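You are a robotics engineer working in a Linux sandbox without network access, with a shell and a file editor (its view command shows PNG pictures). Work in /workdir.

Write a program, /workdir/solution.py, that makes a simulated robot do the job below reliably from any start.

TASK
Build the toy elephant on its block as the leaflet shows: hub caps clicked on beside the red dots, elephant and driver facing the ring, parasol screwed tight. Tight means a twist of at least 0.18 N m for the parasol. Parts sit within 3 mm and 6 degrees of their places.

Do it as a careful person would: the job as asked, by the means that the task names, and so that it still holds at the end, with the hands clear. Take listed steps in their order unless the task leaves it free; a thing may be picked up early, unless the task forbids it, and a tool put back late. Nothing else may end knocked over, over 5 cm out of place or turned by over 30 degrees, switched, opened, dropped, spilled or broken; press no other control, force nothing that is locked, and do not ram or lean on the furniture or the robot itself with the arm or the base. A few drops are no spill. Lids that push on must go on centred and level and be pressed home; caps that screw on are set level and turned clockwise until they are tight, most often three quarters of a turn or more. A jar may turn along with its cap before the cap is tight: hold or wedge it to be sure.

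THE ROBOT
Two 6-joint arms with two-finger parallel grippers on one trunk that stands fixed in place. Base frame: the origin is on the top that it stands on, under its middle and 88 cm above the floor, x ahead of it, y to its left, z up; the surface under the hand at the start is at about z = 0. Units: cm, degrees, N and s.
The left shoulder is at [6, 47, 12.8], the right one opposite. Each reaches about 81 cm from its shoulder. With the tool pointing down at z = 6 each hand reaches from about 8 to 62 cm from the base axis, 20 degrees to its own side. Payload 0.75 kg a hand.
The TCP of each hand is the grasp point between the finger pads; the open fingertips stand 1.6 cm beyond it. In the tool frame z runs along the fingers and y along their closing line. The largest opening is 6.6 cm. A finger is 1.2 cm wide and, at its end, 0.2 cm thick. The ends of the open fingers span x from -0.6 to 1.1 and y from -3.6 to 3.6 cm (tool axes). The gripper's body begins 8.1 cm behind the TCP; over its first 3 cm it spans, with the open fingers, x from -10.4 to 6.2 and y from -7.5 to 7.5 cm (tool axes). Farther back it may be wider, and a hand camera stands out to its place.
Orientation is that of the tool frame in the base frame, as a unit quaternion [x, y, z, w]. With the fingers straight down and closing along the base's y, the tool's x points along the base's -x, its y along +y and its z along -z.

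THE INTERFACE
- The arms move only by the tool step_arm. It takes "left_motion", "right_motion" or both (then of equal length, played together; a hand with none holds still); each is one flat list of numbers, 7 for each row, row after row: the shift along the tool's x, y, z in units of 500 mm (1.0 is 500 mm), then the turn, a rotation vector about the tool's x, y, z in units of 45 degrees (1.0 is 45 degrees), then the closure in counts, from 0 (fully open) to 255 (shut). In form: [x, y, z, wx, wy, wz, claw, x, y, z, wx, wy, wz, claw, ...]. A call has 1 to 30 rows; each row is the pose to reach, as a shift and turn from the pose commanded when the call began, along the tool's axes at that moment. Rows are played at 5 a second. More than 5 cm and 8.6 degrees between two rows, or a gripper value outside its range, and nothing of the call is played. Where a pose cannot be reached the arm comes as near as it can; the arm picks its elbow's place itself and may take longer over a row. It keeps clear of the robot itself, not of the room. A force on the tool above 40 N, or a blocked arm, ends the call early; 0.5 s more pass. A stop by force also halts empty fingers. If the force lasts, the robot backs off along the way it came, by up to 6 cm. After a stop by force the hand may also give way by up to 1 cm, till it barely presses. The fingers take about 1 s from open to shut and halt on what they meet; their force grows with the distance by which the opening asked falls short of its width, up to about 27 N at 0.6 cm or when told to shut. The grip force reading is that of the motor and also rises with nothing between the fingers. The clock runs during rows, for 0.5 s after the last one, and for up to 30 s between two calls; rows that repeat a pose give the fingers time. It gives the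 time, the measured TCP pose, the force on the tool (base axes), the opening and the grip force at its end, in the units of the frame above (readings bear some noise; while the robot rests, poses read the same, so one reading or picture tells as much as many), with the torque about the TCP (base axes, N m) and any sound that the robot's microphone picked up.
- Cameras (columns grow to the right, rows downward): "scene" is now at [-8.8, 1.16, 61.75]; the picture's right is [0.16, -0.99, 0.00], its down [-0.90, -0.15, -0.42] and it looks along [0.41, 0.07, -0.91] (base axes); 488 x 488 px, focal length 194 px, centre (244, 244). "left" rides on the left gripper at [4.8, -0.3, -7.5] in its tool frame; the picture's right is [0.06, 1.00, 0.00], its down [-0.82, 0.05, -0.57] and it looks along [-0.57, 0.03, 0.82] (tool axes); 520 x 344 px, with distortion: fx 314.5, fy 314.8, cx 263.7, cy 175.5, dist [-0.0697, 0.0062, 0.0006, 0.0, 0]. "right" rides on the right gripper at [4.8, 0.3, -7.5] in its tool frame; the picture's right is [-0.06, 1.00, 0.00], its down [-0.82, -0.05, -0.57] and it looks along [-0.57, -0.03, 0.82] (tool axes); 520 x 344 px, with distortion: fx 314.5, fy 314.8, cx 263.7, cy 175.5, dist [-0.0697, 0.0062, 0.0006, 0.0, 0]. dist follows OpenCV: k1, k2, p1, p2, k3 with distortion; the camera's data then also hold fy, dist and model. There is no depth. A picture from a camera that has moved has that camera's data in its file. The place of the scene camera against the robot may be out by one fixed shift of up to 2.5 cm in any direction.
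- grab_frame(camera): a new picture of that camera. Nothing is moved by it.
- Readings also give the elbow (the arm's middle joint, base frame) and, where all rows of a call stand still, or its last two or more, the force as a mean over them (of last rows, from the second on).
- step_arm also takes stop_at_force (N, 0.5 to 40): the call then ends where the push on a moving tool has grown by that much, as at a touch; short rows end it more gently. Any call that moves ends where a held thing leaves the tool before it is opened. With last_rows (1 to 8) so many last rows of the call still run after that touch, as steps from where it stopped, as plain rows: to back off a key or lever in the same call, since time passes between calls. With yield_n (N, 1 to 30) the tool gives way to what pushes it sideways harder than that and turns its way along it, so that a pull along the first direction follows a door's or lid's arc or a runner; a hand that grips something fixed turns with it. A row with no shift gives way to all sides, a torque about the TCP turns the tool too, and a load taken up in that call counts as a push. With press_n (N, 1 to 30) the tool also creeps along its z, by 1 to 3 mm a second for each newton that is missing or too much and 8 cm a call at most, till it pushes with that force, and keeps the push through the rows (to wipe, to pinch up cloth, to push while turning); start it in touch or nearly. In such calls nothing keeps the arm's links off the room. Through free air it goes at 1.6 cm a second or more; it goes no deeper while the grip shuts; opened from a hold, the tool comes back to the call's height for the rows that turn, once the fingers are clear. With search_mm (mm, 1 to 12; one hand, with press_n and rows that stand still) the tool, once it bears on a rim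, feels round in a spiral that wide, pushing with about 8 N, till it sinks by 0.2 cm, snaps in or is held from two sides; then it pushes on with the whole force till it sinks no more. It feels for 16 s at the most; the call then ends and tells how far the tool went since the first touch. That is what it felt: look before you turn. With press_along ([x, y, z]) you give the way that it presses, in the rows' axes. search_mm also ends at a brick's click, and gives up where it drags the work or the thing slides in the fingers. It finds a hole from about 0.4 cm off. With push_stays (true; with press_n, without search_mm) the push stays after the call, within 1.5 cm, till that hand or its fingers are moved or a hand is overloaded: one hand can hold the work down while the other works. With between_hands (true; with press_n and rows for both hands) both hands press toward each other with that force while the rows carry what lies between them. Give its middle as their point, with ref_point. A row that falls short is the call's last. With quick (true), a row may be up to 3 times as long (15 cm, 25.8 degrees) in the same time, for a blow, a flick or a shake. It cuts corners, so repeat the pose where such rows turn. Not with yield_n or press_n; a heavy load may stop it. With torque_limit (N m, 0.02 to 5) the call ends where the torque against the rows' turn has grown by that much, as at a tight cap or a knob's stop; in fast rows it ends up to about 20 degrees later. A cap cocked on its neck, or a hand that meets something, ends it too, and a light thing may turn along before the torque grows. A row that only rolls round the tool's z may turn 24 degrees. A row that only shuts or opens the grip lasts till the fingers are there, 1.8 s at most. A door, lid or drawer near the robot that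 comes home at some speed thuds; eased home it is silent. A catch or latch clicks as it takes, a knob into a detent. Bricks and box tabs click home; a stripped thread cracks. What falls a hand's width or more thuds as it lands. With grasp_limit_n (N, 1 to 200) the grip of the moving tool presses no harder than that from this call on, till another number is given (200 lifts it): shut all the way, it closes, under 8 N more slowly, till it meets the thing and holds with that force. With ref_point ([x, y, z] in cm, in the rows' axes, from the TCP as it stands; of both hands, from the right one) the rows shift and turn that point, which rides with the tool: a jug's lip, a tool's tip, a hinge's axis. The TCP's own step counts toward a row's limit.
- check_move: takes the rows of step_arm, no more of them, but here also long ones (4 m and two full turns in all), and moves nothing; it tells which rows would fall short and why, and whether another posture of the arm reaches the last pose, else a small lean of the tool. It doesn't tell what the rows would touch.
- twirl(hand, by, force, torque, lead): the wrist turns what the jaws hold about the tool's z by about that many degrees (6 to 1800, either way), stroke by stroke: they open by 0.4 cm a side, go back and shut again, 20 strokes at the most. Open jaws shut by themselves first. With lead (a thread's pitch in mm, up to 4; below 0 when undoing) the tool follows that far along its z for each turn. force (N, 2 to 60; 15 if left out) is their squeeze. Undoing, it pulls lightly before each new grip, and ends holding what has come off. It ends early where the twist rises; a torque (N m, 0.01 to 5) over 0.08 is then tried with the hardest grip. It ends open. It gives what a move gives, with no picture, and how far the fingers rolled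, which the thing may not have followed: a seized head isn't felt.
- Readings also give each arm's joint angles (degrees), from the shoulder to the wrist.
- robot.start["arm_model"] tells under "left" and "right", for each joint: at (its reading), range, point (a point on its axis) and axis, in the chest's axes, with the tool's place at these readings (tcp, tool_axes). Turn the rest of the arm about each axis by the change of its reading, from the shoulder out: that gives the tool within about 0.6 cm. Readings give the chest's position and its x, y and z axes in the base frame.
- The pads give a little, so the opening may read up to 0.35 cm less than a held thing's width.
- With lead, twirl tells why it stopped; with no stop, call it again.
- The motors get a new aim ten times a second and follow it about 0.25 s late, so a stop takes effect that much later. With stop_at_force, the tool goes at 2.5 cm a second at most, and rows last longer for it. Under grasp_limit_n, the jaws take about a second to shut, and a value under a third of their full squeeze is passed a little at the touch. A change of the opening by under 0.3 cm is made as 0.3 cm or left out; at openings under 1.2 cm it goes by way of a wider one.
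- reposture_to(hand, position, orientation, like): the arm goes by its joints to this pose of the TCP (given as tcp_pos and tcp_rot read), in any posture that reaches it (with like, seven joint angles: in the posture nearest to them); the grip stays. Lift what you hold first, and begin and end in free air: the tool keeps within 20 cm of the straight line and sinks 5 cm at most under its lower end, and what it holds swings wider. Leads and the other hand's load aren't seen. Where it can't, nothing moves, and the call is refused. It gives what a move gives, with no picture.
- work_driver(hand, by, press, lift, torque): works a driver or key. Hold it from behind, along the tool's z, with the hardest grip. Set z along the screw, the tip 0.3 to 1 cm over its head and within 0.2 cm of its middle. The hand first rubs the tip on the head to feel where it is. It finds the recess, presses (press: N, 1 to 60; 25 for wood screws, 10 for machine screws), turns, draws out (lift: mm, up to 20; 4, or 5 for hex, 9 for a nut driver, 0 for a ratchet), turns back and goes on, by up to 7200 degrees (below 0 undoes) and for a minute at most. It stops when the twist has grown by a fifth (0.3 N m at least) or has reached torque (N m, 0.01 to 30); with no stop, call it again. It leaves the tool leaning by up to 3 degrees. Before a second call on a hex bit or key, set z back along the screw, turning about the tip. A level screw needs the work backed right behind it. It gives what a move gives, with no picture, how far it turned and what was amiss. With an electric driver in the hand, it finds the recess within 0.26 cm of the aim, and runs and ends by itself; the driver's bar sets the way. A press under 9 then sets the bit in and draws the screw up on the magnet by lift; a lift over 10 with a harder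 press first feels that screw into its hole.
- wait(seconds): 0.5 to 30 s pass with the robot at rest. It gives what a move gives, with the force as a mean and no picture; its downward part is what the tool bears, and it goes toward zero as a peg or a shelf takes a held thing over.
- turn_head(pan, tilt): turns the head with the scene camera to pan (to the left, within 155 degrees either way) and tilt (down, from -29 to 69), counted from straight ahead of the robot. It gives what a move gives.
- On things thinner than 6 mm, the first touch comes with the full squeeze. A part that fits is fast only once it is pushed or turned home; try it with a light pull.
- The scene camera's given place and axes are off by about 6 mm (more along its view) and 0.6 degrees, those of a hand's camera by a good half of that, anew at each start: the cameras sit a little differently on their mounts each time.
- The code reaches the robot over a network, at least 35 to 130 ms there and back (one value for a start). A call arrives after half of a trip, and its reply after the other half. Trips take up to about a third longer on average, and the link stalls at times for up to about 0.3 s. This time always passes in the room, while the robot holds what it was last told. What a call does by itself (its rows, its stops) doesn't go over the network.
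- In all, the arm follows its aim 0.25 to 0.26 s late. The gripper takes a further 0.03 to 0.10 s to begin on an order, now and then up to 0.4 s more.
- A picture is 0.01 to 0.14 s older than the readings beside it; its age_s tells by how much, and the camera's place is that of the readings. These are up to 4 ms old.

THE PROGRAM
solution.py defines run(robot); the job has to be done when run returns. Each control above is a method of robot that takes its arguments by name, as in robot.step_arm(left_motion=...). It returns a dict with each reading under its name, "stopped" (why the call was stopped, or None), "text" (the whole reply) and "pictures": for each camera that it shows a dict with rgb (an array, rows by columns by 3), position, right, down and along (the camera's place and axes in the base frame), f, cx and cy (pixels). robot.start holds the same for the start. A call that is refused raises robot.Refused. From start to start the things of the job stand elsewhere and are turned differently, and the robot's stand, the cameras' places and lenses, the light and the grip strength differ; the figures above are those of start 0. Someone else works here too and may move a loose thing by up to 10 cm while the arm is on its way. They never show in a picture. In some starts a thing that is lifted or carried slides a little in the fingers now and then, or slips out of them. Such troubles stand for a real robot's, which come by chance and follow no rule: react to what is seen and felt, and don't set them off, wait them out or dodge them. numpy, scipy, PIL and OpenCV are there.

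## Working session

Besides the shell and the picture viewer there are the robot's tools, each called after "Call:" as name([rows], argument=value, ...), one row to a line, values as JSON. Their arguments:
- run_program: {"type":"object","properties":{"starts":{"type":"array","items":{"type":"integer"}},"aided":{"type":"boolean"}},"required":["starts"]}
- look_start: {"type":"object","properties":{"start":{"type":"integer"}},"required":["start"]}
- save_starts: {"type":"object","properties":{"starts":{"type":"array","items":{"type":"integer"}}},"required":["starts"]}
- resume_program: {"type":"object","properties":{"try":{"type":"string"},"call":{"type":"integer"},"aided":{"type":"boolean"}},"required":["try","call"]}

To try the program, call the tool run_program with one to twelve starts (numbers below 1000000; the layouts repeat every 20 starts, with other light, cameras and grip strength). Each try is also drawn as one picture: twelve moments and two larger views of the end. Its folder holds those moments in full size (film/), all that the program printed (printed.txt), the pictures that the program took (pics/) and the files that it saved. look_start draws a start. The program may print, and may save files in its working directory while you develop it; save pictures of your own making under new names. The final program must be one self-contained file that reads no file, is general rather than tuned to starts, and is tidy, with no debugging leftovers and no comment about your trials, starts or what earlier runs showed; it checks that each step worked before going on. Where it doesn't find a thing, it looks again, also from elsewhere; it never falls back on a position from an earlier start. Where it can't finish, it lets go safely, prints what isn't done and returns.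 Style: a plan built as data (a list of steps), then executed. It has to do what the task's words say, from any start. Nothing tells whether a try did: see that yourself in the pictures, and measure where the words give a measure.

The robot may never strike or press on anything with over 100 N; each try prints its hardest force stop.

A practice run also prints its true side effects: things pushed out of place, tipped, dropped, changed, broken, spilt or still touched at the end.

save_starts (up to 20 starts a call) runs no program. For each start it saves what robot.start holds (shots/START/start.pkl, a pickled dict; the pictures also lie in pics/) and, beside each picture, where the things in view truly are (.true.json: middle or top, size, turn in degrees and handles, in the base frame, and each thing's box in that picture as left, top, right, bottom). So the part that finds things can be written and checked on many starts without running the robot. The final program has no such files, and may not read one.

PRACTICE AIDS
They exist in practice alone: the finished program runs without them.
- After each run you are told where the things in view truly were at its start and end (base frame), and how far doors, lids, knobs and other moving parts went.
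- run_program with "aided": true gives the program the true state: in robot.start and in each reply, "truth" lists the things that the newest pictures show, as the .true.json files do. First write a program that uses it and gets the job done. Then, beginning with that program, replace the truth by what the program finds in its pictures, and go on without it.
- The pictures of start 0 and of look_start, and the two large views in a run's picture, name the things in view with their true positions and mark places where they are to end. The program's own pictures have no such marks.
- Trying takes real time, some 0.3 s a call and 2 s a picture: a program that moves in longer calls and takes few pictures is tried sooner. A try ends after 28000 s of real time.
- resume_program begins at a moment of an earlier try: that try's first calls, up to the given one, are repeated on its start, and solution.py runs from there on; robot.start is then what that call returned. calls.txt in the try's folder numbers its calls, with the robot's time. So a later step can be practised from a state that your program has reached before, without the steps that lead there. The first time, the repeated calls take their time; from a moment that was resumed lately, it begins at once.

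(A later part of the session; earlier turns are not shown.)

```bash
cd /workdir && cat src/c_models.py src/l_plan.py src/k_builder.py
```

```text
# ---------------------------------------------------------------- the things' shapes


def finger_solids(opening):
    """Both fingers in the tool's frame. Each is a loop; a row holds x, z and thickness outside, then inside."""
    loop = np.array([(-0.15, 1.60, 0.16, 0.20, -0.17, 0.55), (0.85, 1.59, 0.17, 0.22, -0.17, 0.55),
                     (1.91, -3.88, 2.08, 1.02, -4.34, 1.68), (2.74, -4.75, 1.95, 1.91, -5.28, 1.71),
                     (2.75, -5.28, 1.92, 1.93, -5.44, 1.74), (2.41, -5.75, 1.89, 1.80, -5.58, 1.90),
                     (-2.80, -5.75, 1.93, -1.78, -5.55, 1.69), (-2.18, -3.88, 1.98, -1.12, -3.75, 1.67),
                     (-1.72, -2.65, 1.63, -0.94, -3.28, 1.56)])
    x, z = loop[:, [3, 3, 0, 0]], loop[:, [4, 4, 1, 1]]
    y = opening / 2 - 0.014 + 0.105 * (1.6 - z) + loop[:, [5, 5, 2, 2]] * (0, 1, 1, 0)
    rings = np.stack([x, y, z], -1)
    return [loft(half, BLACK, closed=True) for half in (rings, rings[:, ::-1] * (1, -1, 1))]


def cart_solids():
    """From the middle of the deck's top; x points away from the ring, y away from the red dots."""
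    solids = [prism(rounded(14.0, 6.4, 0.8), -0.65, 0), ring(0.79, 0.14, shift(-7.74, 0, -0.24))]
    solids += [spot(0.35, shift(x, y, 0), HOLE) for x in (-2.31, 2.69) for y in (-1.35, 1.35)]
    for x in (-4.42, 4.42):
        solids += [spot(0.39, shift(x, -2.58, 0), RED),
                   lathe([(0.72, -3.18), (0.72, 3.18)], shift(x, 0, -1.35) @ rx(90))]
        solids += [spot(0.34, shift(x, 3.18 * end, -1.35) @ rx(-90 * end), HOLE) for end in (1, -1)]
    return solids


def stand_solids():
    """The block that the cart rests on, in the frame of a cart that lies squarely on it."""
    return [box((-3.49, -3.36, -5.63), (3.49, 3.36, -0.65), colour=WOOD),
            *(box((-1.08, 3.36 * side, -5.63), (1.08, 4.05 * side, -0.22), colour=WOOD) for side in (1, -1))]


def wheel_solids():
    """From the hub's middle, with z along the bore."""
    return [lathe([(1.95, -0.26), (2.38, -0.26), (2.38, 0.26), (1.95, 0.26)], sides=36, closed=True),
            lathe([(0.41, -0.5), (0.7, -0.5), (0.7, 0.5), (0.41, 0.5)], closed=True)]


def axle_solids():
    """From the middle of its wheel, with z toward the tip."""
    return [wheel_solids()[0], lathe([(0.7, -0.5), (0.7, 0.5)]),
            lathe([(0.29, 0.5), (0.29, 8.05), (0.22, 8.15), (0.22, 8.75), (0.17, 8.87)], sides=16)]


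def cap_solids():
    """From the middle of its mouth, with z toward the closed end."""
    return [lathe([(0.79, 0), (0.79, 0.08)]),
            lathe([(0.8, 0.08), (0.8, 1.05), (0.72, 1.24), (0.55, 1.4), (0.29, 1.53)], colour=RED),
            spot(0.29, rx(180), HOLE), spot(0.28, shift(0, 0, 1.53), BRASS)]


def rest_solids():
    """The axle rest; the axles' tips point along x."""
    solids = [box((-6.0, -6.5, 0), (6.0, 6.5, 0.5), colour=WOOD)]
    for y in (-3.4, 3.4):
        solids += [box((-1.5, y + 0.38 * side, 0.5), (3.5, y + 0.89 * side, 3.14), colour=WOOD) for side in (1, -1)]
    return solids


def rack_solids():
    """The wheel rack; x points from the caps to the wheels."""
    return [box((-5.5, -7.0, 0), (5.5, 7.0, 0.5), colour=WOOD),
            box((1.8, -6.45, 0.5), (4.2, 6.45, 1.9), colour=WOOD),
            box((-4.38, -6.45, 0.5), (-2.02, 6.45, 2.12), colour=WOOD),
            *(box((-4.3, y + 0.85 * side, 2.12), (-2.1, y + 1.1 * side, 2.35), colour=WOOD, weight=0)
              for y in (-3.4, 3.4) for side in (1, -1))]


def holder_solids():
    """The parasol's block."""
    return [box((-3.0, -3.0, 0), (3.0, 3.0, 2.0), colour=WOOD), spot(0.73, shift(0, 0, 2.0), HOLE)]


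def leaflet_solids():
    """The leaning leaflet; it faces along -x."""
    return [prism([(-9.65, 0.8), (9.65, 0), (5.2, 26.5)], -21.0, 21.0, rx(90), colour=WHITE)]


def elephant_solids():
    """From the soles' level under the post; x points to the tail."""
    solids = [egg((2.06, 2.47, 4.27), shift(0.02, 0, 5.49) @ ry(90), 32),
              egg((1.7, 1.76, 1.85), shift(-5.03, 0, 6.54) @ ry(90)),
              lathe([(1.14, 7.4), (1.14, 7.83)]), lathe([(0.27, 7.83), (0.27, 9.35)], sides=12),
              lathe([(0.87, 7.9), (0.87, 8.4)], shift(-4.83, 0, 0)),
              box((-4.83 - 0.25, -0.25, 8.4), (-4.83 + 0.25, 0.25, 9.08)),
              hose([(-6.11, 0, 6.42), (-7.45, 0, 5.37), (-7.59, 0, 4.02), (-7.74, 0, 2.59), (-8.45, 0, 2.12),
                    (-9.08, 0, 2.35), (-9.44, 0, 3.21)], (1.04, 0.78, 0.62, 0.49, 0.38, 0.34, 0.31), weight=0.5),
              hose([(4.15, 0, 6.15), (4.85, 0, 5.2), (4.81, 0, 2.85)], (0.16, 0.17, 0.22), weight=0.3)]
    for side in (1, -1):
        solids += [egg((1.64, 1.18, 0.2), shift(-3.92, 2.16 * side, 6.32) @ rz(32.0 * side) @ ry(90) @ rx(90),
                       weight=0.5),
                   hose([(-6.09, 0.94 * side, 5.52), (-6.88, 1.23 * side, 4.77), (-7.81, 1.31 * side, 4.63)],
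                        (0.24, 0.19, 0.08), colour=WHITE, weight=0.3)]
        for x in (-2.5, 2.5):
            solids += [lathe([(0.87, 0), (0.87, 0.46), (0.78, 0.72), (0.83, 0.9), (0.72, 1.24), (0.82, 2.94),
                              (1.03, 4.65)], shift(x, 1.35 * side, 0), 16),
                       lathe([(0.24, -0.5), (0.29, -0.41), (0.29, 0)], shift(x, 1.35 * side, 0), 12)]
    return solids


def saddle_solids():
    """From the lower end of its hole; the flaps hang down on either side of x."""
    half = np.array([(2.8, -2.93, 2.6, -2.93), (2.8, -1.04, 2.6, -1.15), (1.39, 0.23, 1.3, 0)])
    rings = [[(-2.0, v, w), (2.0, v, w), (2.0, y, z), (-2.0, y, z)]
             for y, z, v, w in np.vstack([half, half[::-1] * (-1, 1, -1, 1)])]
    return [loft(rings, RED), spot(0.34, shift(0, 0, 0.23), HOLE),
            *(box((-2.0, 2.6 * side, -3.2), (2.0, 2.8 * side, -2.93), weight=0.5) for side in (1, -1))]


def seat_solids():
    """From the middle of its underside."""
    return [lathe([(0.34, 0), (1.76, 0), (1.84, 1.65), (2.08, 1.75), (2.08, 1.97), (1.7, 1.97), (1.66, 0.3),
                   (0.34, 0.3)], sides=36, closed=True)]


def driver_solids():
    """From the middle of its underside; it faces along -x."""
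    return [lathe([(0.83, 0), (0.83, 0.9)]),
            lathe([(0.82, 0.9), (0.61, 1.26), (0.59, 1.5), (0.75, 2.12), (0.72, 2.31), (0.52, 2.57), (0.3, 2.72)],
                  colour=GREEN),
            egg((0.52, 0.52, 0.54), shift(0, 0, 3.1), 16),
            egg((0.7, 0.7, 0.4), shift(0, 0, 3.55), colour=WHITE),
            hose([(-0.55, -0.68, 0.44), (-1.15, -0.66, 0.48), (-1.28, -0.33, 0.45), (-1.28, 0.33, 0.45),
                  (-1.15, 0.66, 0.48), (-0.55, 0.68, 0.44)], [0.26] * 6, weight=0.7),
            *(hose([(-0.05, 0.74 * side, 2.22), (-0.6, 0.89 * side, 1.64), (-1.24, 0.33 * side, 1.72)], [0.17] * 3,
                   weight=0.7) for side in (1, -1))]


def parasol_solids():
    """From the mouth of its sleeve."""
    return [lathe([(0.6, 0), (0.6, 1.37), (0.3, 1.78), (0.3, 4.78)], sides=16),
            lathe([(2.4, 4.78), (2.4, 5.62)], sides=36),
            lathe([(2.4, 5.62), (1.99, 6.05), (1.33, 6.49), (0.31, 6.76)], sides=36, colour=GREEN),
            lathe([(0.24, 6.76), (0.3, 7.25), (0.05, 7.85)], sides=12, weight=0.3)]


def hand_solids():
    """The gripper's rail, motor and cameras, in the tool's frame."""
    return [box((-2.5, -7.5, -10.2), (2.5, 7.5, -7.2), colour=BLACK),
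            box((-3.0, -3.0, -23.0), (3.0, 3.0, -10.2), colour=BLACK),
            box((-10.6, -2.3, -14.0), (-3.0, 2.3, -10.0), colour=BLACK),
            box((4.2, -1.2, -9.6), (6.3, 1.2, -7.4), colour=BLACK)]


def mast_solids():
    """The robot's mast and the feet of its arms, in the base frame."""
    return [lathe([(4.9, 0), (4.9, 4.5), (3.6, 4.6), (3.2, 11.0)], colour=BLACK),
            lathe([(2.1, 0), (2.1, 36.0)], shift(0, 0, 11.0) @ ry(-13), colour=BLACK),
            *(lathe([(10.3, 0), (10.3, 1.5), (6.5, 1.6), (6.5, 17.0)], shift(x, y, 0), colour=BLACK)
              for x, y, _ in SHOULDER.values())]


@lru_cache(maxsize=64)
def shape_of(solids, *sizes):
    return Shape(*solids(*sizes))


# ---------------------------------------------------------------- the plan

PLAN = [
    *(Step(f"{end} axle", "cart", shift(4.42 * sign, 3.7, -1.35) @ rx(90), -Y, 8.35, (0, 0, 8.87))
      for end, sign in ENDS.items()),
    *(Step(f"{end} wheel", f"{end} axle", shift(0, 0, 7.42), -Z, 1.95, (0, 0, -0.5)) for end in ENDS),
    *(Step(f"{end} cap", f"{end} axle", shift(0, 0, 7.97), -Z, 0.9, (0, 0, 0)) for end in ENDS),
    Step("elephant", "cart", shift(0.19, 0, 0), -Z, 0.5, (0, 0, -0.5)),
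    Step("saddle", "elephant", shift(0, 0, 7.83), -Z, 1.52, (0, 0, 0)),
    Step("seat", "elephant", shift(0, 0, 8.06), -Z, 1.29, (0, 0, 0)),
    Step("driver", "elephant", shift(-4.83, 0, 8.4), -Z, 0.68, (0, 0, 0)),
    Step("parasol", "elephant", shift(0, 0, 8.36), -Z, 1.0, (0, 0, 0)),
]
# ---------------------------------------------------------------- fitting the parts

# A part goes to `seat` on `base`, the last `travel` cm along `way` (both in the base's frame); `tip` enters first.
Step = namedtuple("Step", "part base seat way travel tip")
CART_PLAY = spread_of((0.06, 0.06, 0.01), (0.1, 0.1, 0.7))
HOVER, NEARLY = 0.9, 0.3


class Builder(Handler):
    """Carries out the steps of a plan."""

    def __init__(self, robot, plan):
        super().__init__(robot)
        self.steps = {step.part: step for step in plan}

    def base_pose(self, step):
        """Where a step's base is, or will be once it is fitted itself."""
        base, below = self.scene[step.base], self.steps.get(step.base)
        if below is None or base.parent is self.scene[below.base]:
            return base.pose
        return self.seat_pose(below)

    def seat_pose(self, step, left=0.0):
        return self.base_pose(step) @ shift(-step.way * left) @ step.seat

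    def way_out(self, step):
        return self.base_pose(step)[:3, :3] @ step.way * -(step.travel + HOVER)

    def place_costs(self, step, but=()):
        return self.costs_at(self.scene[step.part], self.seat_pose(step, NEARLY), self.way_out(step), SEAT_GAP, but)

    def clear_way(self, step):
        """Moves aside whatever lies where a part and the hand that brings it have to pass."""
        scene, part = self.scene, self.scene[step.part]
        loose = [thing for thing in scene.things.values() if thing.found and thing.parent is None
                 and thing.name not in ("leaflet", "block") and thing is not part]
        hold = best_hold(part, self.place_costs(step, [member for thing in loose for member in scene.family(thing)]))
        other = best_hold(part, self.place_costs(step))
        hold = other if other.cost < hold.cost + 2 else hold
        if hold.cost == np.inf:
            raise Trouble(f"no hand can bring the {part.name} to its place")
        seat = self.seat_pose(step) @ hold.turned
        tools = np.array([shift(self.way_out(step) * share) @ seat @ hold.grip.pose for share in np.linspace(0, 1, 16)])
        middles, radii = hold.hand.balls(hold.hand.joints_to(tools), hold.grip.width + PICK_GAP, (part, inv(hold.grip.pose)))
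        for thing in loose:
            bodies = [(member.shape, member.pose) for member in scene.family(thing) if member is not part]
            if room_among(bodies, middles, radii, 1).min() < 0.25:
                if thing.name in FIXTURES:
                    self.slide_aside(thing, middles, radii)
                else:
                    self.relay(thing, self.place_costs(self.steps[thing.name]))

    def relay(self, part, place_costs, unless=np.inf):
        """Puts a part down where it can be taken in a good grip, unless that costs too much."""
        cost, hold, pose = self.plan_relay(part, self.costs_at(part, part.pose), place_costs)
        if cost == unless == np.inf:
            raise Trouble(f"no hand finds a way to move the {part.name}")
        if cost < unless:
            self.put_down(self.pick(part, hold), pose)

    def fetch(self, step):
        """Takes a part in a grip with which it can be fitted; gives the hand."""
        part, place_costs = self.scene[step.part], self.place_costs(step)
        hold = best_hold(part, self.costs_at(part, part.pose), place_costs)
        if hold.cost > best_hold(part, place_costs).cost + 6:
            self.relay(part, place_costs, unless=hold.cost - 5)
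            hold = best_hold(part, self.costs_at(part, part.pose), place_costs)
        if hold.cost == np.inf:
            raise Trouble(f"no hand finds a grip on the {part.name}")
        return self.pick(part, hold)

    def misfit(self, step):
        """How far a part has yet to go, how far its tip is off that line, and by how much it leans."""
        part, base = self.scene[step.part], self.scene[step.base]
        pose = inv(step.seat) @ inv(base.pose) @ part.pose
        pose = max((pose @ turned for turned in look_alikes(part)), key=lambda pose: np.trace(pose))
        off, way = step.tip - apply(pose, step.tip), step.way @ step.seat[:3, :3]
        return off @ way, norm(off - way * (off @ way)), norm(twist_of(pose)[3:5 + bool(part.kind.spins)])

    def mate(self, hand, step):
        part, base = hand.held, self.scene[step.base]
        turned = self.best_turn(hand, self.seat_pose(step, NEARLY), self.way_out(step))

        def tool(left):
            return self.seat_pose(step, left) @ turned @ inv(part.local)

        def tip():
            return apply(part.local @ inv(turned), step.tip)

        hand.travel_to(hand.joints_to(shift(0, 0, 1.5) @ tool(step.travel + HOVER)), 1.2)
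        self.watch(hand)
        hand.settle(tool(step.travel + 0.8), tip(), 0.2)
        self.watch(hand)
        observer = None
        if step.travel < 1.6 and step.base in ("cart", "elephant"):
            entry = apply(self.seat_pose(step, step.travel), step.tip)
            observer = self.eyes.go_and_see(entry, 19, 35, unit(entry - hand.camera.pose[:3, 3]), [part, base])
            self.watch(hand, observer)
        stages = [max(step.travel - depth, -0.15) for depth in np.arange(0.6, step.travel + 4.3, 4.2)]
        for _ in range(5):
            hand.settle(tool(step.travel + 0.3), tip(), 0.08, 0.15)
            self.watch(hand, observer)
            for left in stages:
                hand.glide(tool(left), 0.12, free=False)
                self.scene.loosen(self.scene["cart"], CART_PLAY)
                self.watch(hand, observer)
                if self.misfit(step)[0] > step.travel - 0.25:
                    break
            else:
                return
        raise Trouble(f"the {part.name} does not go in")

    def fit(self, step):
        self.clear_way(step)
        hand = self.fetch(step)
        self.mate(hand, step)
        self.let_go(hand, self.scene[step.base])
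        part = self.scene[step.part]
        self.scene.loosen(part, spread_of(0.08, 1))
        self.eyes.look(hand, {part: SLIDE})
```

```bash
cd /workdir && cat src/g_hand.py src/h_eyes.py
```

```text
# ---------------------------------------------------------------- moving a hand

FULL_OPENING = 6.6
PARKED = np.array([0, -25, 100, 0, 105, 0.0])
SWAY = spread_of(0.08, 0.2)
JITTER = spread_of(0.008, 0.04)
# Balls round the gripper's body in the tool's frame: x, y, z and radius.
HAND_BALLS = np.array([*((0, y, -8.8, 2.9) for y in (-5.6, -2.8, 0, 2.8, 5.6)), (5.2, 0, -8.4, 1.9),
                       (-4.5, 0, -11.5, 3.0), (-8.4, 0, -12.0, 3.8), (0, 0, -13, 4.0), (0, 0, -17, 4.0),
                       (0, 0, -21, 4.8)])


class Trouble(Exception):
    """Something did not go as it should."""


@lru_cache(maxsize=64)
def finger_balls(opening):
    """Small balls along the edges of both fingers."""
    rings = np.array([solid.vertices.reshape(-1, 4, 3) for solid in finger_solids(opening)])
    tip, root = rings[:, [0, 1]][:, :, 2:], rings[:, [7, 2]][:, :, 2:]
    shares = np.linspace(0, 1, 14) * np.linspace(0.5, 1, 14)
    rails = tip + (root - tip) * shares[:, None, None, None, None]
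    points = np.concatenate([rails, rails.mean(2, keepdims=True)], 2).reshape(-1, 3)
    roots = [(x, side * (opening / 2 + 1.7), -5.6, 1.5) for x in (-1.5, 1.5) for side in (1, -1)]
    return np.vstack([np.c_[points, 0.03 * (1.6 - points[:, 2])], roots])


@lru_cache(maxsize=64)
def shape_balls(shape):
    """Balls strewn evenly over a shape."""
    size = shape.radius / 6
    _, first = np.unique(np.round(shape.skin[0] / size), axis=0, return_index=True)
    return np.c_[shape.skin[0][first], np.full(len(first), 0.1)]


def room_among(bodies, middles, radii, most):
    """The room between each ball and the nearest of these (shape, pose) pairs, up to `most`."""
    radii = np.broadcast_to(radii, middles.shape[:-1])
    room = np.full(radii.shape, float(most))
    low, high = middles.reshape(-1, 3).min(0), middles.reshape(-1, 3).max(0)
    for shape, pose in bodies:
        middle = apply(pose, shape.middle)
        if norm(middle - np.clip(middle, low, high)) < shape.radius + most + 5:
            points = apply(inv(pose), middles)
            near = norm(np.maximum(abs(points - shape.middle) - shape.half, 0), axis=-1) - radii < room
            distances = shape.tree.query(points[near], distance_upper_bound=most + 5, eps=0.1)[0]
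            room[near] = np.minimum(room[near], distances - radii[near])
    return room


class Hand:
    """One arm with its gripper and camera."""

    def __init__(self, robot, scene, side):
        self.robot, self.scene, self.side = robot, scene, side
        self.linkage = scene.add(Linkage(side), np.diag([1.0, 1.0, 1.0, 2.2, 2.2, 2.2]) ** 2)
        self.tool = scene.add(Node(parent=self.linkage), SWAY)
        mount = inv(self.read_pose(robot.start)) @ Picture(robot.start["pictures"][side]).read_pose
        self.camera = scene.add(Camera(side, mount, self.tool), spread_of((0.2, 0.2, 0.35), 0.25))
        self.linkage.joints = joints_for(side, self.read_pose(robot.start))
        self.take_reading(robot.start)
        self.aim, self.claw, self.held, self.width = self.joints, 0, None, 0
        # Friction leaves each joint this far from its aim after it has moved down, and after it has moved up.
        self.lag = np.array([(0.1, 2.0, 0.65, 0.12, 0.17, 0.15), (-0.1, 0.05, 0.03, -0.12, -0.17, -0.15)])
        scene.hands[side] = self

    @property
    def joints(self):
        return self.linkage.joints

    @property
    def fingers(self):
        return shape_of(finger_solids, self.opening)

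    @property
    def other(self):
        return self.scene.hands[SIDES[1 - SIDES.index(self.side)]]

    def read_pose(self, reply):
        pose = shift(reply[f"{self.side}_tcp_pos"])
        pose[:3, :3] = Rotation.from_quat(reply[f"{self.side}_tcp_rot"]).as_matrix()
        return pose

    def take_reading(self, reply):
        self.opening = reply[f"{self.side}_opening"]
        self.force = np.array(reply[f"{self.side}_ft_force"])
        self.take_pose(self.read_pose(reply))

    def take_pose(self, read_pose):
        joints = joints_for(self.side, read_pose)
        self.scene.fade(self.tool, np.exp(-norm(joints - self.joints) / 120), SWAY)
        self.scene.loosen(self.tool, JITTER)
        self.linkage.joints = joints
        self.linkage.correct(0)

    def joints_to(self, pose):
        """The joint readings at which the tool truly has this pose, or these poses."""
        return joints_for(self.side, pose @ inv(self.tool.local)) - self.linkage.offsets

    def pose_at(self, joints):
        return tool_pose(self.side, joints + self.linkage.offsets) @ self.tool.local

    def call(self, method, **arguments):
        reply = getattr(self.robot, method)(**arguments)
        for hand in self.scene.hands.values():
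            hand.take_reading(reply)
        self.reply = reply
        return reply

    def play(self, aims, **options):
        """Plays one row for each set of joint aims; tells whether the arm went through with them."""
        for first in range(0, len(aims), 30):
            poses = inv(tool_pose(self.side, self.aim)) @ tool_pose(self.side, np.array(aims[first:first + 30]))
            rows = [(*twist_of(pose) / np.repeat([50, 45], 3), self.claw) for pose in poses]
            reply = self.call("step_arm", **{f"{self.side}_motion": np.ravel(rows).tolist()}, **options)
            self.aim = aims[first:first + 30][-1]
            if reply["stopped"] or any("reach" in key for key in reply):
                self.take_aim()
                return False
        return True

    def take_aim(self):
        """Makes the arm's aim known again, by aiming where it stands."""
        self.aim = self.joints - self.lag.mean(0)
        pose = tool_pose(self.side, self.aim)
        try:
            self.call("reposture_to", hand=self.side, position=pose[:3, 3].tolist(),
                      orientation=Rotation.from_matrix(pose[:3, :3]).as_quat().tolist())
        except self.robot.Refused:
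            self.aim = self.joints

    def relax(self):
        """Stops pushing."""
        aim = self.joints - self.lag.mean(0)
        self.play(spaced(self.side, np.array([self.aim, aim]), 0.3)[1:])

    def follow(self, path, pace=1.0, free=True, **options):
        """Moves through joint readings, each joint aimed ahead by its friction."""
        path = spaced(self.side, np.vstack([self.joints, path]), pace)
        ahead = np.minimum(np.arange(1, len(path)) + 1, len(path) - 1)
        ways = np.tanh((path[ahead] - path[np.maximum(ahead - 4, 0)]) / (0.04, 0.04, 0.06, 0.12, 0.12, 0.12))
        middle, half = self.lag.mean(0), (self.lag[0] - self.lag[1]) / 2
        aims = path[1:] - middle + half * ways
        ending = [aims[-1], aims[-1], path[-1] - middle] if free else [aims[-1]]
        done = self.play([path[0] - middle + half * ways[0], *aims, *ending], **options)
        if done and free:
            misses = np.clip(self.joints - path[-1], -0.5, 0.5) * (abs(ways[-1]) > 0.9)
            self.lag += misses * np.where([ways[-1] < 0, ways[-1] > 0], 0.35, 0.12)
        return done

    def line_to(self, pose, start=None):
        """Joint readings along a straight way to a pose."""
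        start = self.tool.pose if start is None else start
        step = twist_of(inv(start) @ pose)
        count = int(max(norm(step[:3]) / 0.5, norm(step[3:]) / 3)) + 1
        return self.joints_to(np.array([start @ nudge(step * (k + 1) / count) for k in range(count)]))

    def glide(self, pose, pace=0.3, **options):
        path = self.line_to(pose)
        if joint_room(path).min() < 0:
            raise Trouble(f"the {self.side} hand cannot reach there")
        return self.follow(path, pace, **options)

    def error_at(self, pose, point):
        """How far a point of the tool, in cm, and the tool's axes, in degrees, are from a pose."""
        off = inv(self.tool.pose) @ pose
        return norm(apply(off, point) - point), norm(twist_of(off)[3:])

    def settle(self, pose, point=np.zeros(3), within=0.1, pace=0.3):
        """Goes straight to a pose and corrects until the readings agree."""
        for _ in range(4):
            distance, angle = self.error_at(pose, point)
            if distance < within and angle < 0.4 + 4 * within:
                break
            if not self.glide(pose, pace):
                raise Trouble(f"the {self.side} hand met something")

    def grip(self, opening, limit=200):
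        self.claw = int(round(255 * (1 - np.clip(opening / FULL_OPENING, 0, 1))))
        self.play([self.aim] * 3, grasp_limit_n=limit)

    # ------------------------------------------------------------ keeping clear

    def balls(self, joints, opening, load):
        """Balls round the arm and its load at many joint readings: their middles, and their radii."""
        links = link_poses(self.side, joints + self.linkage.offsets)
        tools = links[-1] @ self.tool.local
        balls = [HAND_BALLS, finger_balls(round(opening, 1))]
        if load:
            carried = shape_balls(load[0].shape)
            balls.append(np.c_[apply(load[1], carried[:, :3]), carried[:, 3]])
        balls = np.vstack(balls)
        middles = balls[:, :3] @ np.swapaxes(tools[:, :3, :3], 1, 2) + tools[:, None, :3, 3]
        elbow, wrist = links[2][:, None, :3, 3], links[4][:, None, :3, 3]
        forearm = elbow + (wrist - elbow) * np.linspace(0, 0.85, 6)[:, None]
        return np.concatenate([middles, forearm], 1), np.r_[balls[:, 3], np.full(6, 4.8)]

    def load(self):
        return (self.held, self.held.local) if self.held else None

    def clearance(self, joints, opening=None, load=None, but=(), most=3.0, alone=False):
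        """The room between the arm and all else at many joint readings; up to `most`, and negative out of reach."""
        joints = np.atleast_2d(joints)
        reached = joint_room(joints) >= 0
        middles, radii = self.balls(np.where(reached[:, None], joints, PARKED),
                                    self.opening if opening is None else opening, load)
        bodies = self.scene.obstacles([*but, self.held])
        room = np.minimum(middles[..., 2] - radii, room_among(bodies, middles, radii, most))
        if not alone:
            others, other_radii = self.other.balls(self.other.joints[None], self.other.opening, None)
            for large in (other_radii > 1, other_radii <= 1):
                distances, nearest = cKDTree(others[0, large]).query(middles, k=[1, 2, 3], distance_upper_bound=15)
                gaps = (distances - np.r_[other_radii[large], 0][nearest]).min(2) - radii
                room = np.minimum(room, gaps - 1.0)
        return np.where(reached, room.min(1), -9)

    def route(self, goal, margin=1.5):
        """A way through free air to these joint readings, as a list of such readings."""
        stops = [self.joints, goal, PARKED]
        for end in (self.joints, goal):
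            pose = self.pose_at(end)
            inward = unit((SHOULDER[self.side] - pose[:3, 3]) * (1, 1, 0))
            ways = [*(Z * up + inward * back for up, back in ((4, 0), (9, 1), (15, 4), (22, 9), (5, 7), (12, 14))),
                    -5 * pose[:3, 2], -11 * pose[:3, 2]]
            stops += list(self.joints_to(np.array([shift(way) @ pose for way in ways])))
            stops += [end + (0, -lift, 0, 0, 0, 0) for lift in (12, 30)]
        stops = np.array(stops)
        rooms = self.clearance(stops, load=self.load())
        usable = [k for k in range(len(stops)) if k < 2 or rooms[k] > margin]
        queue, reached = [(0.0, 0.0, [0])], set()
        while queue:
            _, length, way = heapq.heappop(queue)
            if way[-1] in reached or (len(way) > 1 and not self.is_clear(stops, rooms, way[-2:], margin)):
                continue
            if way[-1] == 1:
                return stops[way[1:]]
            reached.add(way[-1])
            for k in usable:
                if k not in reached:
                    total = length + travel(stops[way[-1]], stops[k]) + 5
                    heapq.heappush(queue, (total + travel(stops[k], goal), total, way + [k]))
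        raise Trouble(f"the {self.side} hand finds no free way")

    def is_clear(self, stops, rooms, leg, margin):
        """Whether a leg keeps the margin, or near its ends at least the room that they have."""
        path = spaced(self.side, stops[leg], 0.3, ease=False)
        needed = np.full(len(path), float(margin))
        for end, steps in zip(leg, (np.arange(len(path)), np.arange(len(path))[::-1])):
            needed = np.minimum(needed, min(rooms[end] - 0.05, 0.7 * rooms[end]) + 0.12 * steps)
        return all((self.clearance(path[k::4], load=self.load(), most=margin + 0.1) >= needed[k::4]).all()
                   for k in (2, 0, 1, 3) if k < len(path))

    def travel_to(self, joints, margin=1.5, opening=None):
        if not self.follow(self.route(joints, margin), 0.75 if self.held else 1.0):
            raise Trouble(f"the {self.side} hand was stopped on its way")
        if opening is not None and abs(opening - self.opening) > 0.3:
            self.grip(opening)

    def park(self):
        if abs(self.joints - PARKED).max() > 5:
            self.travel_to(PARKED)

    def widest_opening(self, pose, width, least, but):
        """The widest opening round a part with which the fingers keep clear at a pose."""
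        openings = [min(width + gap, FULL_OPENING) for gap in (6, 2.6, 1.8, 1.2, 0.8, least)]
        rooms = np.array([self.clearance(self.joints_to(pose), opening, but=but, alone=True)[0] for opening in openings])
        return openings[np.argmax(rooms >= min(0.4, rooms[-1] - 0.02))]


def travel(joints, others):
    return norm((joints - others) * (1, 1, 0.8, 0.4, 0.4, 0.25))


def spaced(side, path, pace, ease=True):
    """A path of joint angles cut into rows; at pace 1 a row goes 3.2 cm or 6 degrees at the most."""
    counts = abs(np.diff(path, axis=0)).max(1).astype(int) + 1
    fine = np.vstack([path[:1], *(np.linspace(a, b, n + 1)[1:] for a, b, n in zip(path, path[1:], counts))])
    poses = tool_pose(side, fine)
    lengths = np.maximum(norm(np.diff(poses[:, :3, 3], axis=0), axis=1) / 3.2,
                         np.degrees(norm(np.diff(poses[:, :3, :3], axis=0), axis=(1, 2))) / np.sqrt(2) / 6)
    run = np.r_[0, np.cumsum(lengths + 1e-9)] / pace
    speeds = np.ones(int(run[-1]) + 1 + 2 * ease)
    if ease:
        speeds = np.minimum(speeds, 0.34 * np.minimum(np.arange(len(speeds)) + 1, len(speeds) - np.arange(len(speeds))))
    marks = np.r_[0, np.cumsum(speeds)] / speeds.sum() * run[-1]
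    return np.column_stack([np.interp(marks, run, column) for column in fine.T])


# ---------------------------------------------------------------- looking

DOWN = np.diag([-1.0, 1, -1, 1])


def reach_cost(joints):
    """How awkward postures are: it grows near the joints' ends and near full stretch."""
    room = np.nan_to_num(np.minimum(joints - JOINT_RANGE[:, 0], JOINT_RANGE[:, 1] - joints), nan=-1)
    cost = (np.maximum(1 - room / (6, 10, 36, 20, 18, 20), 0) ** 2 * (3, 3, 6, 3, 3, 3)).sum(-1)
    return np.where((room > (1, 3, 6, 3, 3, 3)).all(-1), cost, np.inf)


class Eyes:
    """Takes the pictures and keeps the scene true to them."""

    def __init__(self, robot, scene):
        self.robot, self.scene = robot, scene
        self.hands = list(scene.hands.values())
        self.head = scene.add(Camera("scene", np.eye(4)), spread_of(1.4, 0.5))
        self.finger_looks = dict.fromkeys(SIDES, 0)

    def picture(self, camera):
        picture = Picture(self.robot.grab_frame(camera=camera.name)["pictures"][camera.name])
        if camera is self.head:
            camera.local, camera.mount = picture.read_pose @ inv(camera.mount) @ camera.local, picture.read_pose
        else:
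            self.scene.hands[camera.name].take_pose(picture.read_pose @ inv(camera.mount))
        if camera.table_tint is None:
            camera.table_tint = picture.measure_table()
        picture.table_tint = camera.table_tint
        return picture

    def look(self, hand, slacks=None):
        """Measures all that a hand's camera shows; tells for each thing whether it was there."""
        scene, camera, slacks = self.scene, hand.camera, slacks or {}
        picture = self.last = self.picture(camera)
        if not hand.held and self.finger_looks[hand.side] < 4:
            fit, accept = scene.fit(camera, picture, hand.tool, hand.fingers, [], 0)
            if fit.share > 0.3:
                self.finger_looks[hand.side] += 1
                accept()
        seen = {}
        for thing in scene.in_view(camera, picture, 42):
            if thing.name != "leaflet":
                seen[thing] = scene.measure(camera, picture, thing, slacks.get(thing))
                thing.confirmed |= bool(seen[thing] and thing.fit.share > SURE_SHARE and thing.fit.points > 40)
        return seen

    def viewpoints(self, hands, point, distance, elevation, across, hidden):
        """Postures from which a hand's camera sees a point, as (hand, joints), the best first."""
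        options = []
        grid = np.array(list(product(range(0, 360, 15), (-24, -12, 0, 12, 24), (1, 1.25, 1.6))))
        for hand in hands:
            mount = hand.camera.local
            poses = np.array([shift(point) @ rz(turned) @ ry(elevation + raised - 55) @ DOWN
                              @ shift(-mount[:3, 3] - mount[:3, 2] * distance * far) for turned, raised, far in grid])
            joints = hand.joints_to(poses)
            costs = reach_cost(joints) + abs(grid[:, 1]) / 15 + 4 * (grid[:, 2] - 1)
            costs += 0.004 * np.nan_to_num([travel(hand.joints, j) for j in joints])
            costs += 5 * ((poses @ mount)[:, :3, 2] @ across) ** 2
            options += [(cost, hand, j, pose @ mount) for cost, j, pose in zip(costs, joints, poses) if cost < np.inf]
        for _, hand, joints, camera in sorted(options, key=lambda option: option[0]):
            blockers = [(shape, inv(camera) @ hand.camera.pose @ pose)
                        for shape, pose in self.scene.bodies(hand.camera, hidden, everything=True)
                        if shape is not hand.fingers or pose[2, 3] > 12]
            if not covered(apply(inv(camera), [point]), blockers, 0.5)[0] and hand.clearance(joints)[0] > 2.0:
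                yield hand, joints

    def go_and_see(self, point, distance, elevation, across=np.zeros(3), hidden=(), hands=None):
        """Brings a free hand's camera to bear on a point, if it can across some direction; gives that hand."""
        free = [hand for hand in hands or self.hands if not hand.held]
        for hand, joints in islice(self.viewpoints(free, point, distance, elevation, across, hidden), 6):
            with suppress(Trouble):
                hand.travel_to(joints, 2.0, opening=FULL_OPENING)
                return hand
        return None

    def overview(self, tilt=58):
        """A picture of the whole table, with the hands out of the way."""
        for hand in self.hands:
            hand.park()
        if abs(self.hands[0].reply["head pan, tilt"] - np.array([0, tilt])).max() > 2:
            self.hands[0].call("turn_head", pan=0, tilt=tilt)
        return self.picture(self.head)

    def confirm(self, thing):
        """Has a close look at where a thing should be, and for it round about."""
        view = dict(point=thing.middle, distance=19 + thing.shape.radius, elevation=55, hidden=self.scene.family(thing))
        nearest = min(self.hands, key=lambda hand: norm(SHOULDER[hand.side] - thing.middle))
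        nearest.other.park()
        hand = self.go_and_see(**view, hands=[nearest])
        if not hand:
            nearest.park()
            hand = self.go_and_see(**view)
        thing.confirmed = False
        if hand:
            self.look(hand, {thing: thing.on_table(thing.pose, 0.5, 10)})
            if not thing.confirmed and self.scene.search(hand.camera, self.last, thing):
                self.look(hand)
        if not thing.confirmed:
            self.scene.forget(thing)
        return thing.confirmed

    def survey(self):
        """Finds everything on the table."""
        scene = self.scene
        picture = self.overview()
        loose = [thing for thing in scene.things.values() if thing.name not in NESTS or thing.name == "parasol"]
        for thing in loose:
            if not thing.found:
                scene.search(self.head, picture, thing)
        for thing in sorted(loose[1:], key=lambda thing: thing.middle[1]):
            if thing.found and not thing.confirmed and thing.parent is None:
                self.confirm(thing)
        for thing in loose:
            if not thing.found:
                self.hunt(thing)

    def hunt(self, thing):
        """Looks for a thing that is not where it was, from the head and then with the hands."""
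        scene, last_place = self.scene, None if thing.new else thing.middle
        scene.forget(thing)
        picture = self.overview()
        if scene.search(self.head, picture, thing) and (thing.name == "leaflet" or self.confirm(thing)):
            return
        taken = shadow(picture, scene.bodies(self.head), 1) | ~picture.table_area(self.head.pose)
        places = [place for place, _ in seeds(picture, self.head.pose, thing.shape, taken, None)][:3]
        grid = [np.array([x, y, 0.0]) for x in (10, 27, 44) for y in range(-38, 39, 19) if np.hypot(x, y) > 12]
        if last_place is not None:
            places = [last_place * (1, 1, 0), *places]
            grid.sort(key=lambda place: norm(place - last_place))
        for place in places + grid:
            nearest = min(self.hands, key=lambda hand: norm(SHOULDER[hand.side] - place))
            nearest.other.park()
            hand = self.go_and_see(place + Z, 30, 70, hands=[nearest])
            if hand:
                self.look(hand)
                if scene.search(hand.camera, self.last, thing) and self.confirm(thing):
                    return
        raise Trouble(f"the {thing.name} is nowhere to be seen")
```

```bash
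cd /workdir && cat src/i_grips.py src/j_handling.py
```

```text
# ---------------------------------------------------------------- ways to hold a part

# The fingers close on `middle` along the thing's y axis, turned about z by `facing`. They touch it with one
# of the `pads` (x and z in the tool's frame), the first being best. The tool points along the thing's -z axis
# and then leans about the closing line, at best by `lean`.
Pinch = namedtuple("Pinch", "middle facing width pads lean leans cost", defaults=[0])
RIM_PADS, PADS = [(-0.05, 1.1), (0.05, 1.35)], [(0.3, 0.9), (0.3, 1.35)]
PINCHES = {
    "axle": [Pinch((0, 0, 0), 0, 4.76, RIM_PADS, -120, (-170, -80))],
    "wheel": [Pinch((0, 0, 0), 0, 4.76, RIM_PADS, 60, (10, 90))],
    "cap": [Pinch((0, 0, 0.7), 0, 1.6, [(0.3, 1.2)], 60, (10, 90))],
    "elephant": [Pinch((-0.3, 0, 5.5), facing, 4.92, [(0.3, 0.7)], 0, (-60, 60)) for facing in (0, 180)],
    "saddle": [Pinch((0, 0, -1.6), 0, 5.6, PADS, -10, (-130, 130))],
    "seat": [Pinch((0, 0, 1.86), 0, 4.16, PADS, -10, (-140, 140))],
    "driver": [*(Pinch((0, 0, 0.75), facing, 1.75, [(0.3, 1.3)], 0, (-110, 110)) for facing in (0, 180)),
               *(Pinch((0, 0, 3.55), facing, 1.4, [(0.3, 1.1)], 0, (-70, 70), 5) for facing in range(0, 360, 30))],
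    "parasol": [Pinch((0, 0, 5.2), 0, 4.8, PADS, -10, (-120, 120))],
    "rest": [Pinch((1.2, y, 2.5), facing, 1.78, PADS[:1], 0, (-30, 30)) for y in (-3.4, 3.4) for facing in (0, 180)],
    "rack": [Pinch((-3.2, 0, 1.5), facing, 2.36, PADS[1:], 0, (-30, 30)) for facing in (90, 270)],
    "holder": [Pinch((0, 0, 1.3), 0, 6.0, PADS, 0, (-50, 50))],
}
Grip = namedtuple("Grip", "pose middle width cost")
Hold = namedtuple("Hold", "cost hand grip turned")
STAND_OFF = 4.0
# How much wider than a thing the fingers are taken to be; at its seat they may brush what stands beside it.
PICK_GAP, SEAT_GAP = 0.8, -0.4


@lru_cache
def grips_of(thing):
    """The ways to hold a thing, each with the tool's pose in the thing's frame."""
    grips = [Grip(shift(pinch.middle) @ rz(pinch.facing) @ ry(lean) @ DOWN @ shift(-x, 0, -z),
                  np.array(pinch.middle, float), pinch.width, pinch.cost + abs(lean - pinch.lean) / 25 + 1.5 * rank)
             for pinch in PINCHES[thing.name.split()[-1]] for rank, (x, z) in enumerate(pinch.pads)
             for lean in range(pinch.leans[0], pinch.leans[1] + 1, 10)]
    balls = np.vstack([HAND_BALLS, finger_balls(grips[0].width + PICK_GAP)])
    return [grip for grip in grips if (thing.shape.tree.query(apply(grip.pose, balls[:, :3]))[0] > balls[:, 3]).all()]


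@lru_cache
def look_alikes(thing):
    """The turns that leave a thing looking the same."""
    turns = [rz(angle) for angle in np.arange(0, 360, 360 / (thing.kind.spins or 36))]
    return np.array(turns + [rx(180) @ turned for turned in turns if thing.name.endswith("wheel")])


def passage(tools, way):
    """The poses that a tool passes at a thing: there, backed off from it, and along the thing's way out."""
    shares = np.linspace(0, 1, int(norm(way) / 2.5) + 2)[1:]
    return np.array([tools, tools @ shift(0, 0, -STAND_OFF), *(shift(way * share) @ tools for share in shares)])


def hold_costs(hand, tools, opening, way, but):
    """How awkward these tool poses are, with the fingers so far open, on a thing that comes or goes by some shift."""
    joints = hand.joints_to(passage(tools, way))
    costs = np.where(abs(joints - joints[0]).max((0, -1)) < 50, reach_cost(joints).max(0), np.inf)
    room = np.ones(costs.shape)
    for stage in joints:
        left = (costs < np.inf) & (room > 0.12)
        if left.any():
            rooms = hand.clearance(stage[left], min(opening, FULL_OPENING), but=but, most=1.0, alone=True)
            room[left] = np.minimum(room[left], rooms)
    return np.where(room > 0.12, costs + 4 * (1 - room) ** 3, np.inf)


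def grip_costs(hand, thing, pose, way, gap, but):
    """The cost of each grip on a thing at some pose, for each of the thing's look-alike turns."""
    grips = grips_of(thing)
    tools = pose @ look_alikes(thing) @ np.array([grip.pose for grip in grips])[:, None]
    return hold_costs(hand, tools, grips[0].width + gap, way, [thing, *but])


def best_hold(thing, pick_costs, place_costs=None):
    """The best hand and grip, given each hand's costs where the thing lies and where it is to go."""
    grips, holds = grips_of(thing), []
    for hand, costs in pick_costs.items():
        totals = costs.min(1) + [grip.cost for grip in grips] + (place_costs[hand].min(1) if place_costs else 0)
        best = totals.argmin()
        holds.append(Hold(totals[best], hand, grips[best], look_alikes(thing)[costs[best].argmin()]))
    return min(holds, key=lambda hold: hold.cost)


# ---------------------------------------------------------------- taking things up and putting them down

SLIDE = spread_of(0.3, 6)
CREEP = spread_of(0.015, 0.15)
FIXTURES = ("rest", "rack", "holder")
LIFT = 4 * Z


def lane_solids():
    """The space beside the cart through which the axles, wheels and caps come."""
    return [box((-8.5, -11, -3.6), (8.5, 16, 0))]


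class Handler:
    """Moves things about on the table."""

    def __init__(self, robot):
        self.scene = Scene()
        self.hands = [Hand(robot, self.scene, side) for side in SIDES]
        self.eyes = Eyes(robot, self.scene)

    def costs_at(self, thing, pose, way=LIFT, gap=PICK_GAP, but=()):
        return {hand: grip_costs(hand, thing, pose, way, gap, but) for hand in self.hands}

    def see(self, hand, thing):
        """Makes sure by a look that a thing still lies where it did."""
        if self.eyes.look(hand, {thing: spread_of(0.4, 5)}).get(thing) is False:
            raise Trouble(f"the {thing.name} is not where it was")

    def watch(self, hand, observer=None):
        """Measures the held thing and all round it."""
        thing = hand.held
        if abs(hand.opening - hand.width) > 0.5:
            raise Trouble(f"the {thing.name} has left the fingers")
        pads = apply(inv(thing.local), (0.3, 0, 1))
        self.scene.loosen(thing, spread_about(pads, CREEP))
        for viewer in filter(None, (hand, observer)):
            self.eyes.look(viewer, {thing: spread_about(pads, SLIDE)})

    def grasp(self, thing, hold):
        """Closes the fingers on a thing."""
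        scene, hand, grip = self.scene, hold.hand, hold.grip

        def tool(back=0.0):
            return thing.pose @ hold.turned @ grip.pose @ shift(0, 0, -back)

        hand.other.park()
        hand.travel_to(hand.joints_to(tool(STAND_OFF)), opening=FULL_OPENING)
        self.see(hand, thing)
        hand.settle(tool(2.2), within=0.3)
        self.see(hand, thing)
        hand.grip(hand.widest_opening(tool(), grip.width, PICK_GAP, [thing]))
        hand.settle(tool(), within=0.2, pace=0.2)
        self.see(hand, thing)
        hand.settle(tool(), within=0.13, pace=0.2)
        hand.grip(0)
        if abs(hand.opening - grip.width) > 0.45:
            raise Trouble(f"the fingers missed the {thing.name}")
        scene.attach(thing, hand.tool)
        hand.held, hand.width = thing, hand.opening
        middle, across = apply(hold.turned, grip.middle), thing.local[1, :3]
        scene.loosen(thing, spread_about(middle, spread_of(0.1, 2.5)))
        scene.constrain(hand.tool, thing, np.r_[across, np.radians(np.cross(middle, across))],
                        -apply(thing.local, middle)[1], 0.05)
        return hand

    def pick(self, thing, hold):
        hand = self.grasp(thing, hold)
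        hand.glide(shift(LIFT) @ hand.tool.pose, 0.25)
        self.watch(hand)
        return hand

    def let_go(self, hand, base=None):
        """Opens the fingers and backs off; from then on the thing rides on this base."""
        hand.relax()
        opening = hand.widest_opening(hand.tool.pose, hand.opening, 0.4, [])
        self.scene.attach(hand.held, base)
        hand.held = None
        hand.grip(opening)
        hand.glide(hand.tool.pose @ shift(0, 0, -STAND_OFF), 0.25)

    def best_turn(self, hand, pose, way):
        """Of the held thing's look-alike turns, the one with which it best comes to a pose."""
        thing = hand.held
        costs = hold_costs(hand, pose @ look_alikes(thing) @ inv(thing.local), hand.opening + SEAT_GAP, way, [])
        if costs.min() == np.inf:
            raise Trouble(f"the {hand.side} hand cannot bring the {thing.name} there in this grip")
        return look_alikes(thing)[costs.argmin()]

    def put_down(self, hand, pose):
        thing = hand.held
        pose = pose @ self.best_turn(hand, pose, LIFT)
        hand.travel_to(hand.joints_to(shift(0, 0, 3) @ pose @ inv(thing.local)))
        self.watch(hand)
        hand.settle(shift(0, 0, 0.6) @ pose @ inv(thing.local), within=0.2)
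        hand.glide(shift(0, 0, -0.15) @ pose @ inv(thing.local), 0.1, free=False)
        self.let_go(hand)
        pose = shift(0, 0, -apply(thing.pose, thing.shape.vertices)[:, 2].min()) @ thing.pose
        self.scene.reset(thing, None, pose, thing.on_table(pose, 0.5, 6) + spread_of(0.05, 2))
        self.see(hand, thing)

    def free_poses(self, thing, up):
        """Poses for a thing on the table, out of the way and with room round them, the most promising first."""
        spins = thing.kind.spins if abs(up[2]) == 1 else 1
        yaws = np.arange(0, 360 / spins, 30) if spins else [0]
        places = np.array(list(product(np.arange(6, 50, 3.0), np.arange(-39, 40, 3.0), [0])))
        bodies = self.scene.obstacles(self.scene.family(thing)) + [(shape_of(lane_solids), self.scene["cart"].pose)]
        field = room_among(bodies, places + 2 * Z, 0, 20)
        field[apply(inv(self.scene["leaflet"].pose), places)[:, 0] > -10] = 0
        reaches = np.array([norm(places - shoulder * (1, 1, 0), axis=1) for shoulder in SHOULDER.values()])
        worth = np.minimum(field - thing.shape.radius, 5) - 0.4 * np.maximum(reaches - 50, 0).max(0) \
            - 0.5 * np.maximum(28 - reaches, 0).max(0)
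        taken, balls = [], shape_balls(thing.shape)
        for k in np.argsort(-worth):
            if field[k] > 3 and all(norm(places[k] - place) > 6 for place in taken):
                taken.append(places[k])
                poses = [shift(places[k]) @ rz(yaw) @ thing.resting(up) for yaw in yaws]
                yield [pose for pose in poses if room_among(bodies, apply(pose, balls[:, :3]), 0, 3).min() > 1.8]

    def plan_relay(self, thing, pick_costs, place_costs):
        """Where to put a thing down so that it can be taken anew: the cost, the first hold, and the pose."""
        best = (np.inf, None, None)
        for rank, up in enumerate(thing.kind.ups):
            for count, poses in enumerate(islice(self.free_poses(thing, up), 14)):
                for pose in poses:
                    costs = self.costs_at(thing, pose)
                    first = best_hold(thing, pick_costs, costs)
                    option = (first.cost + best_hold(thing, costs, place_costs).cost + 2 * rank, first, pose)
                    best = min(best, option, key=lambda option: option[0])
                if best[0] < 2 + count + 2 * rank:
                    return best
        return best

    def slide_aside(self, fixture, middles, radii):
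        """Slides a fixture just clear of these balls."""
        family = self.scene.family(fixture)
        others = self.scene.obstacles(family)
        own = np.vstack([apply(member.pose, shape_balls(member.shape)[:, :3]) for member in family])
        for length, way in product((1.5, 2.2, 2.9, 3.6, 4.2), np.c_[circle(16), np.zeros(16)]):
            move = shift(length * way)
            if room_among([(member.shape, move @ member.pose) for member in family], middles, radii, 1).min() > 0.7 \
                    and room_among(others, apply(move, own), 0, 1).min() > 0.7:
                hold = best_hold(fixture, self.costs_at(fixture, fixture.pose, length * way, but=family))
                if hold.cost < np.inf:
                    hand = self.grasp(fixture, hold)
                    hand.glide(move @ hand.tool.pose, 0.15, free=False)
                    self.let_go(hand)
                    self.scene.loosen(fixture, spread_of((0.2, 0.2, 0.1), (1, 1, 2)))
                    return self.see(hand, fixture)
        raise Trouble(f"the {fixture.name} cannot be slid out of the way")
```

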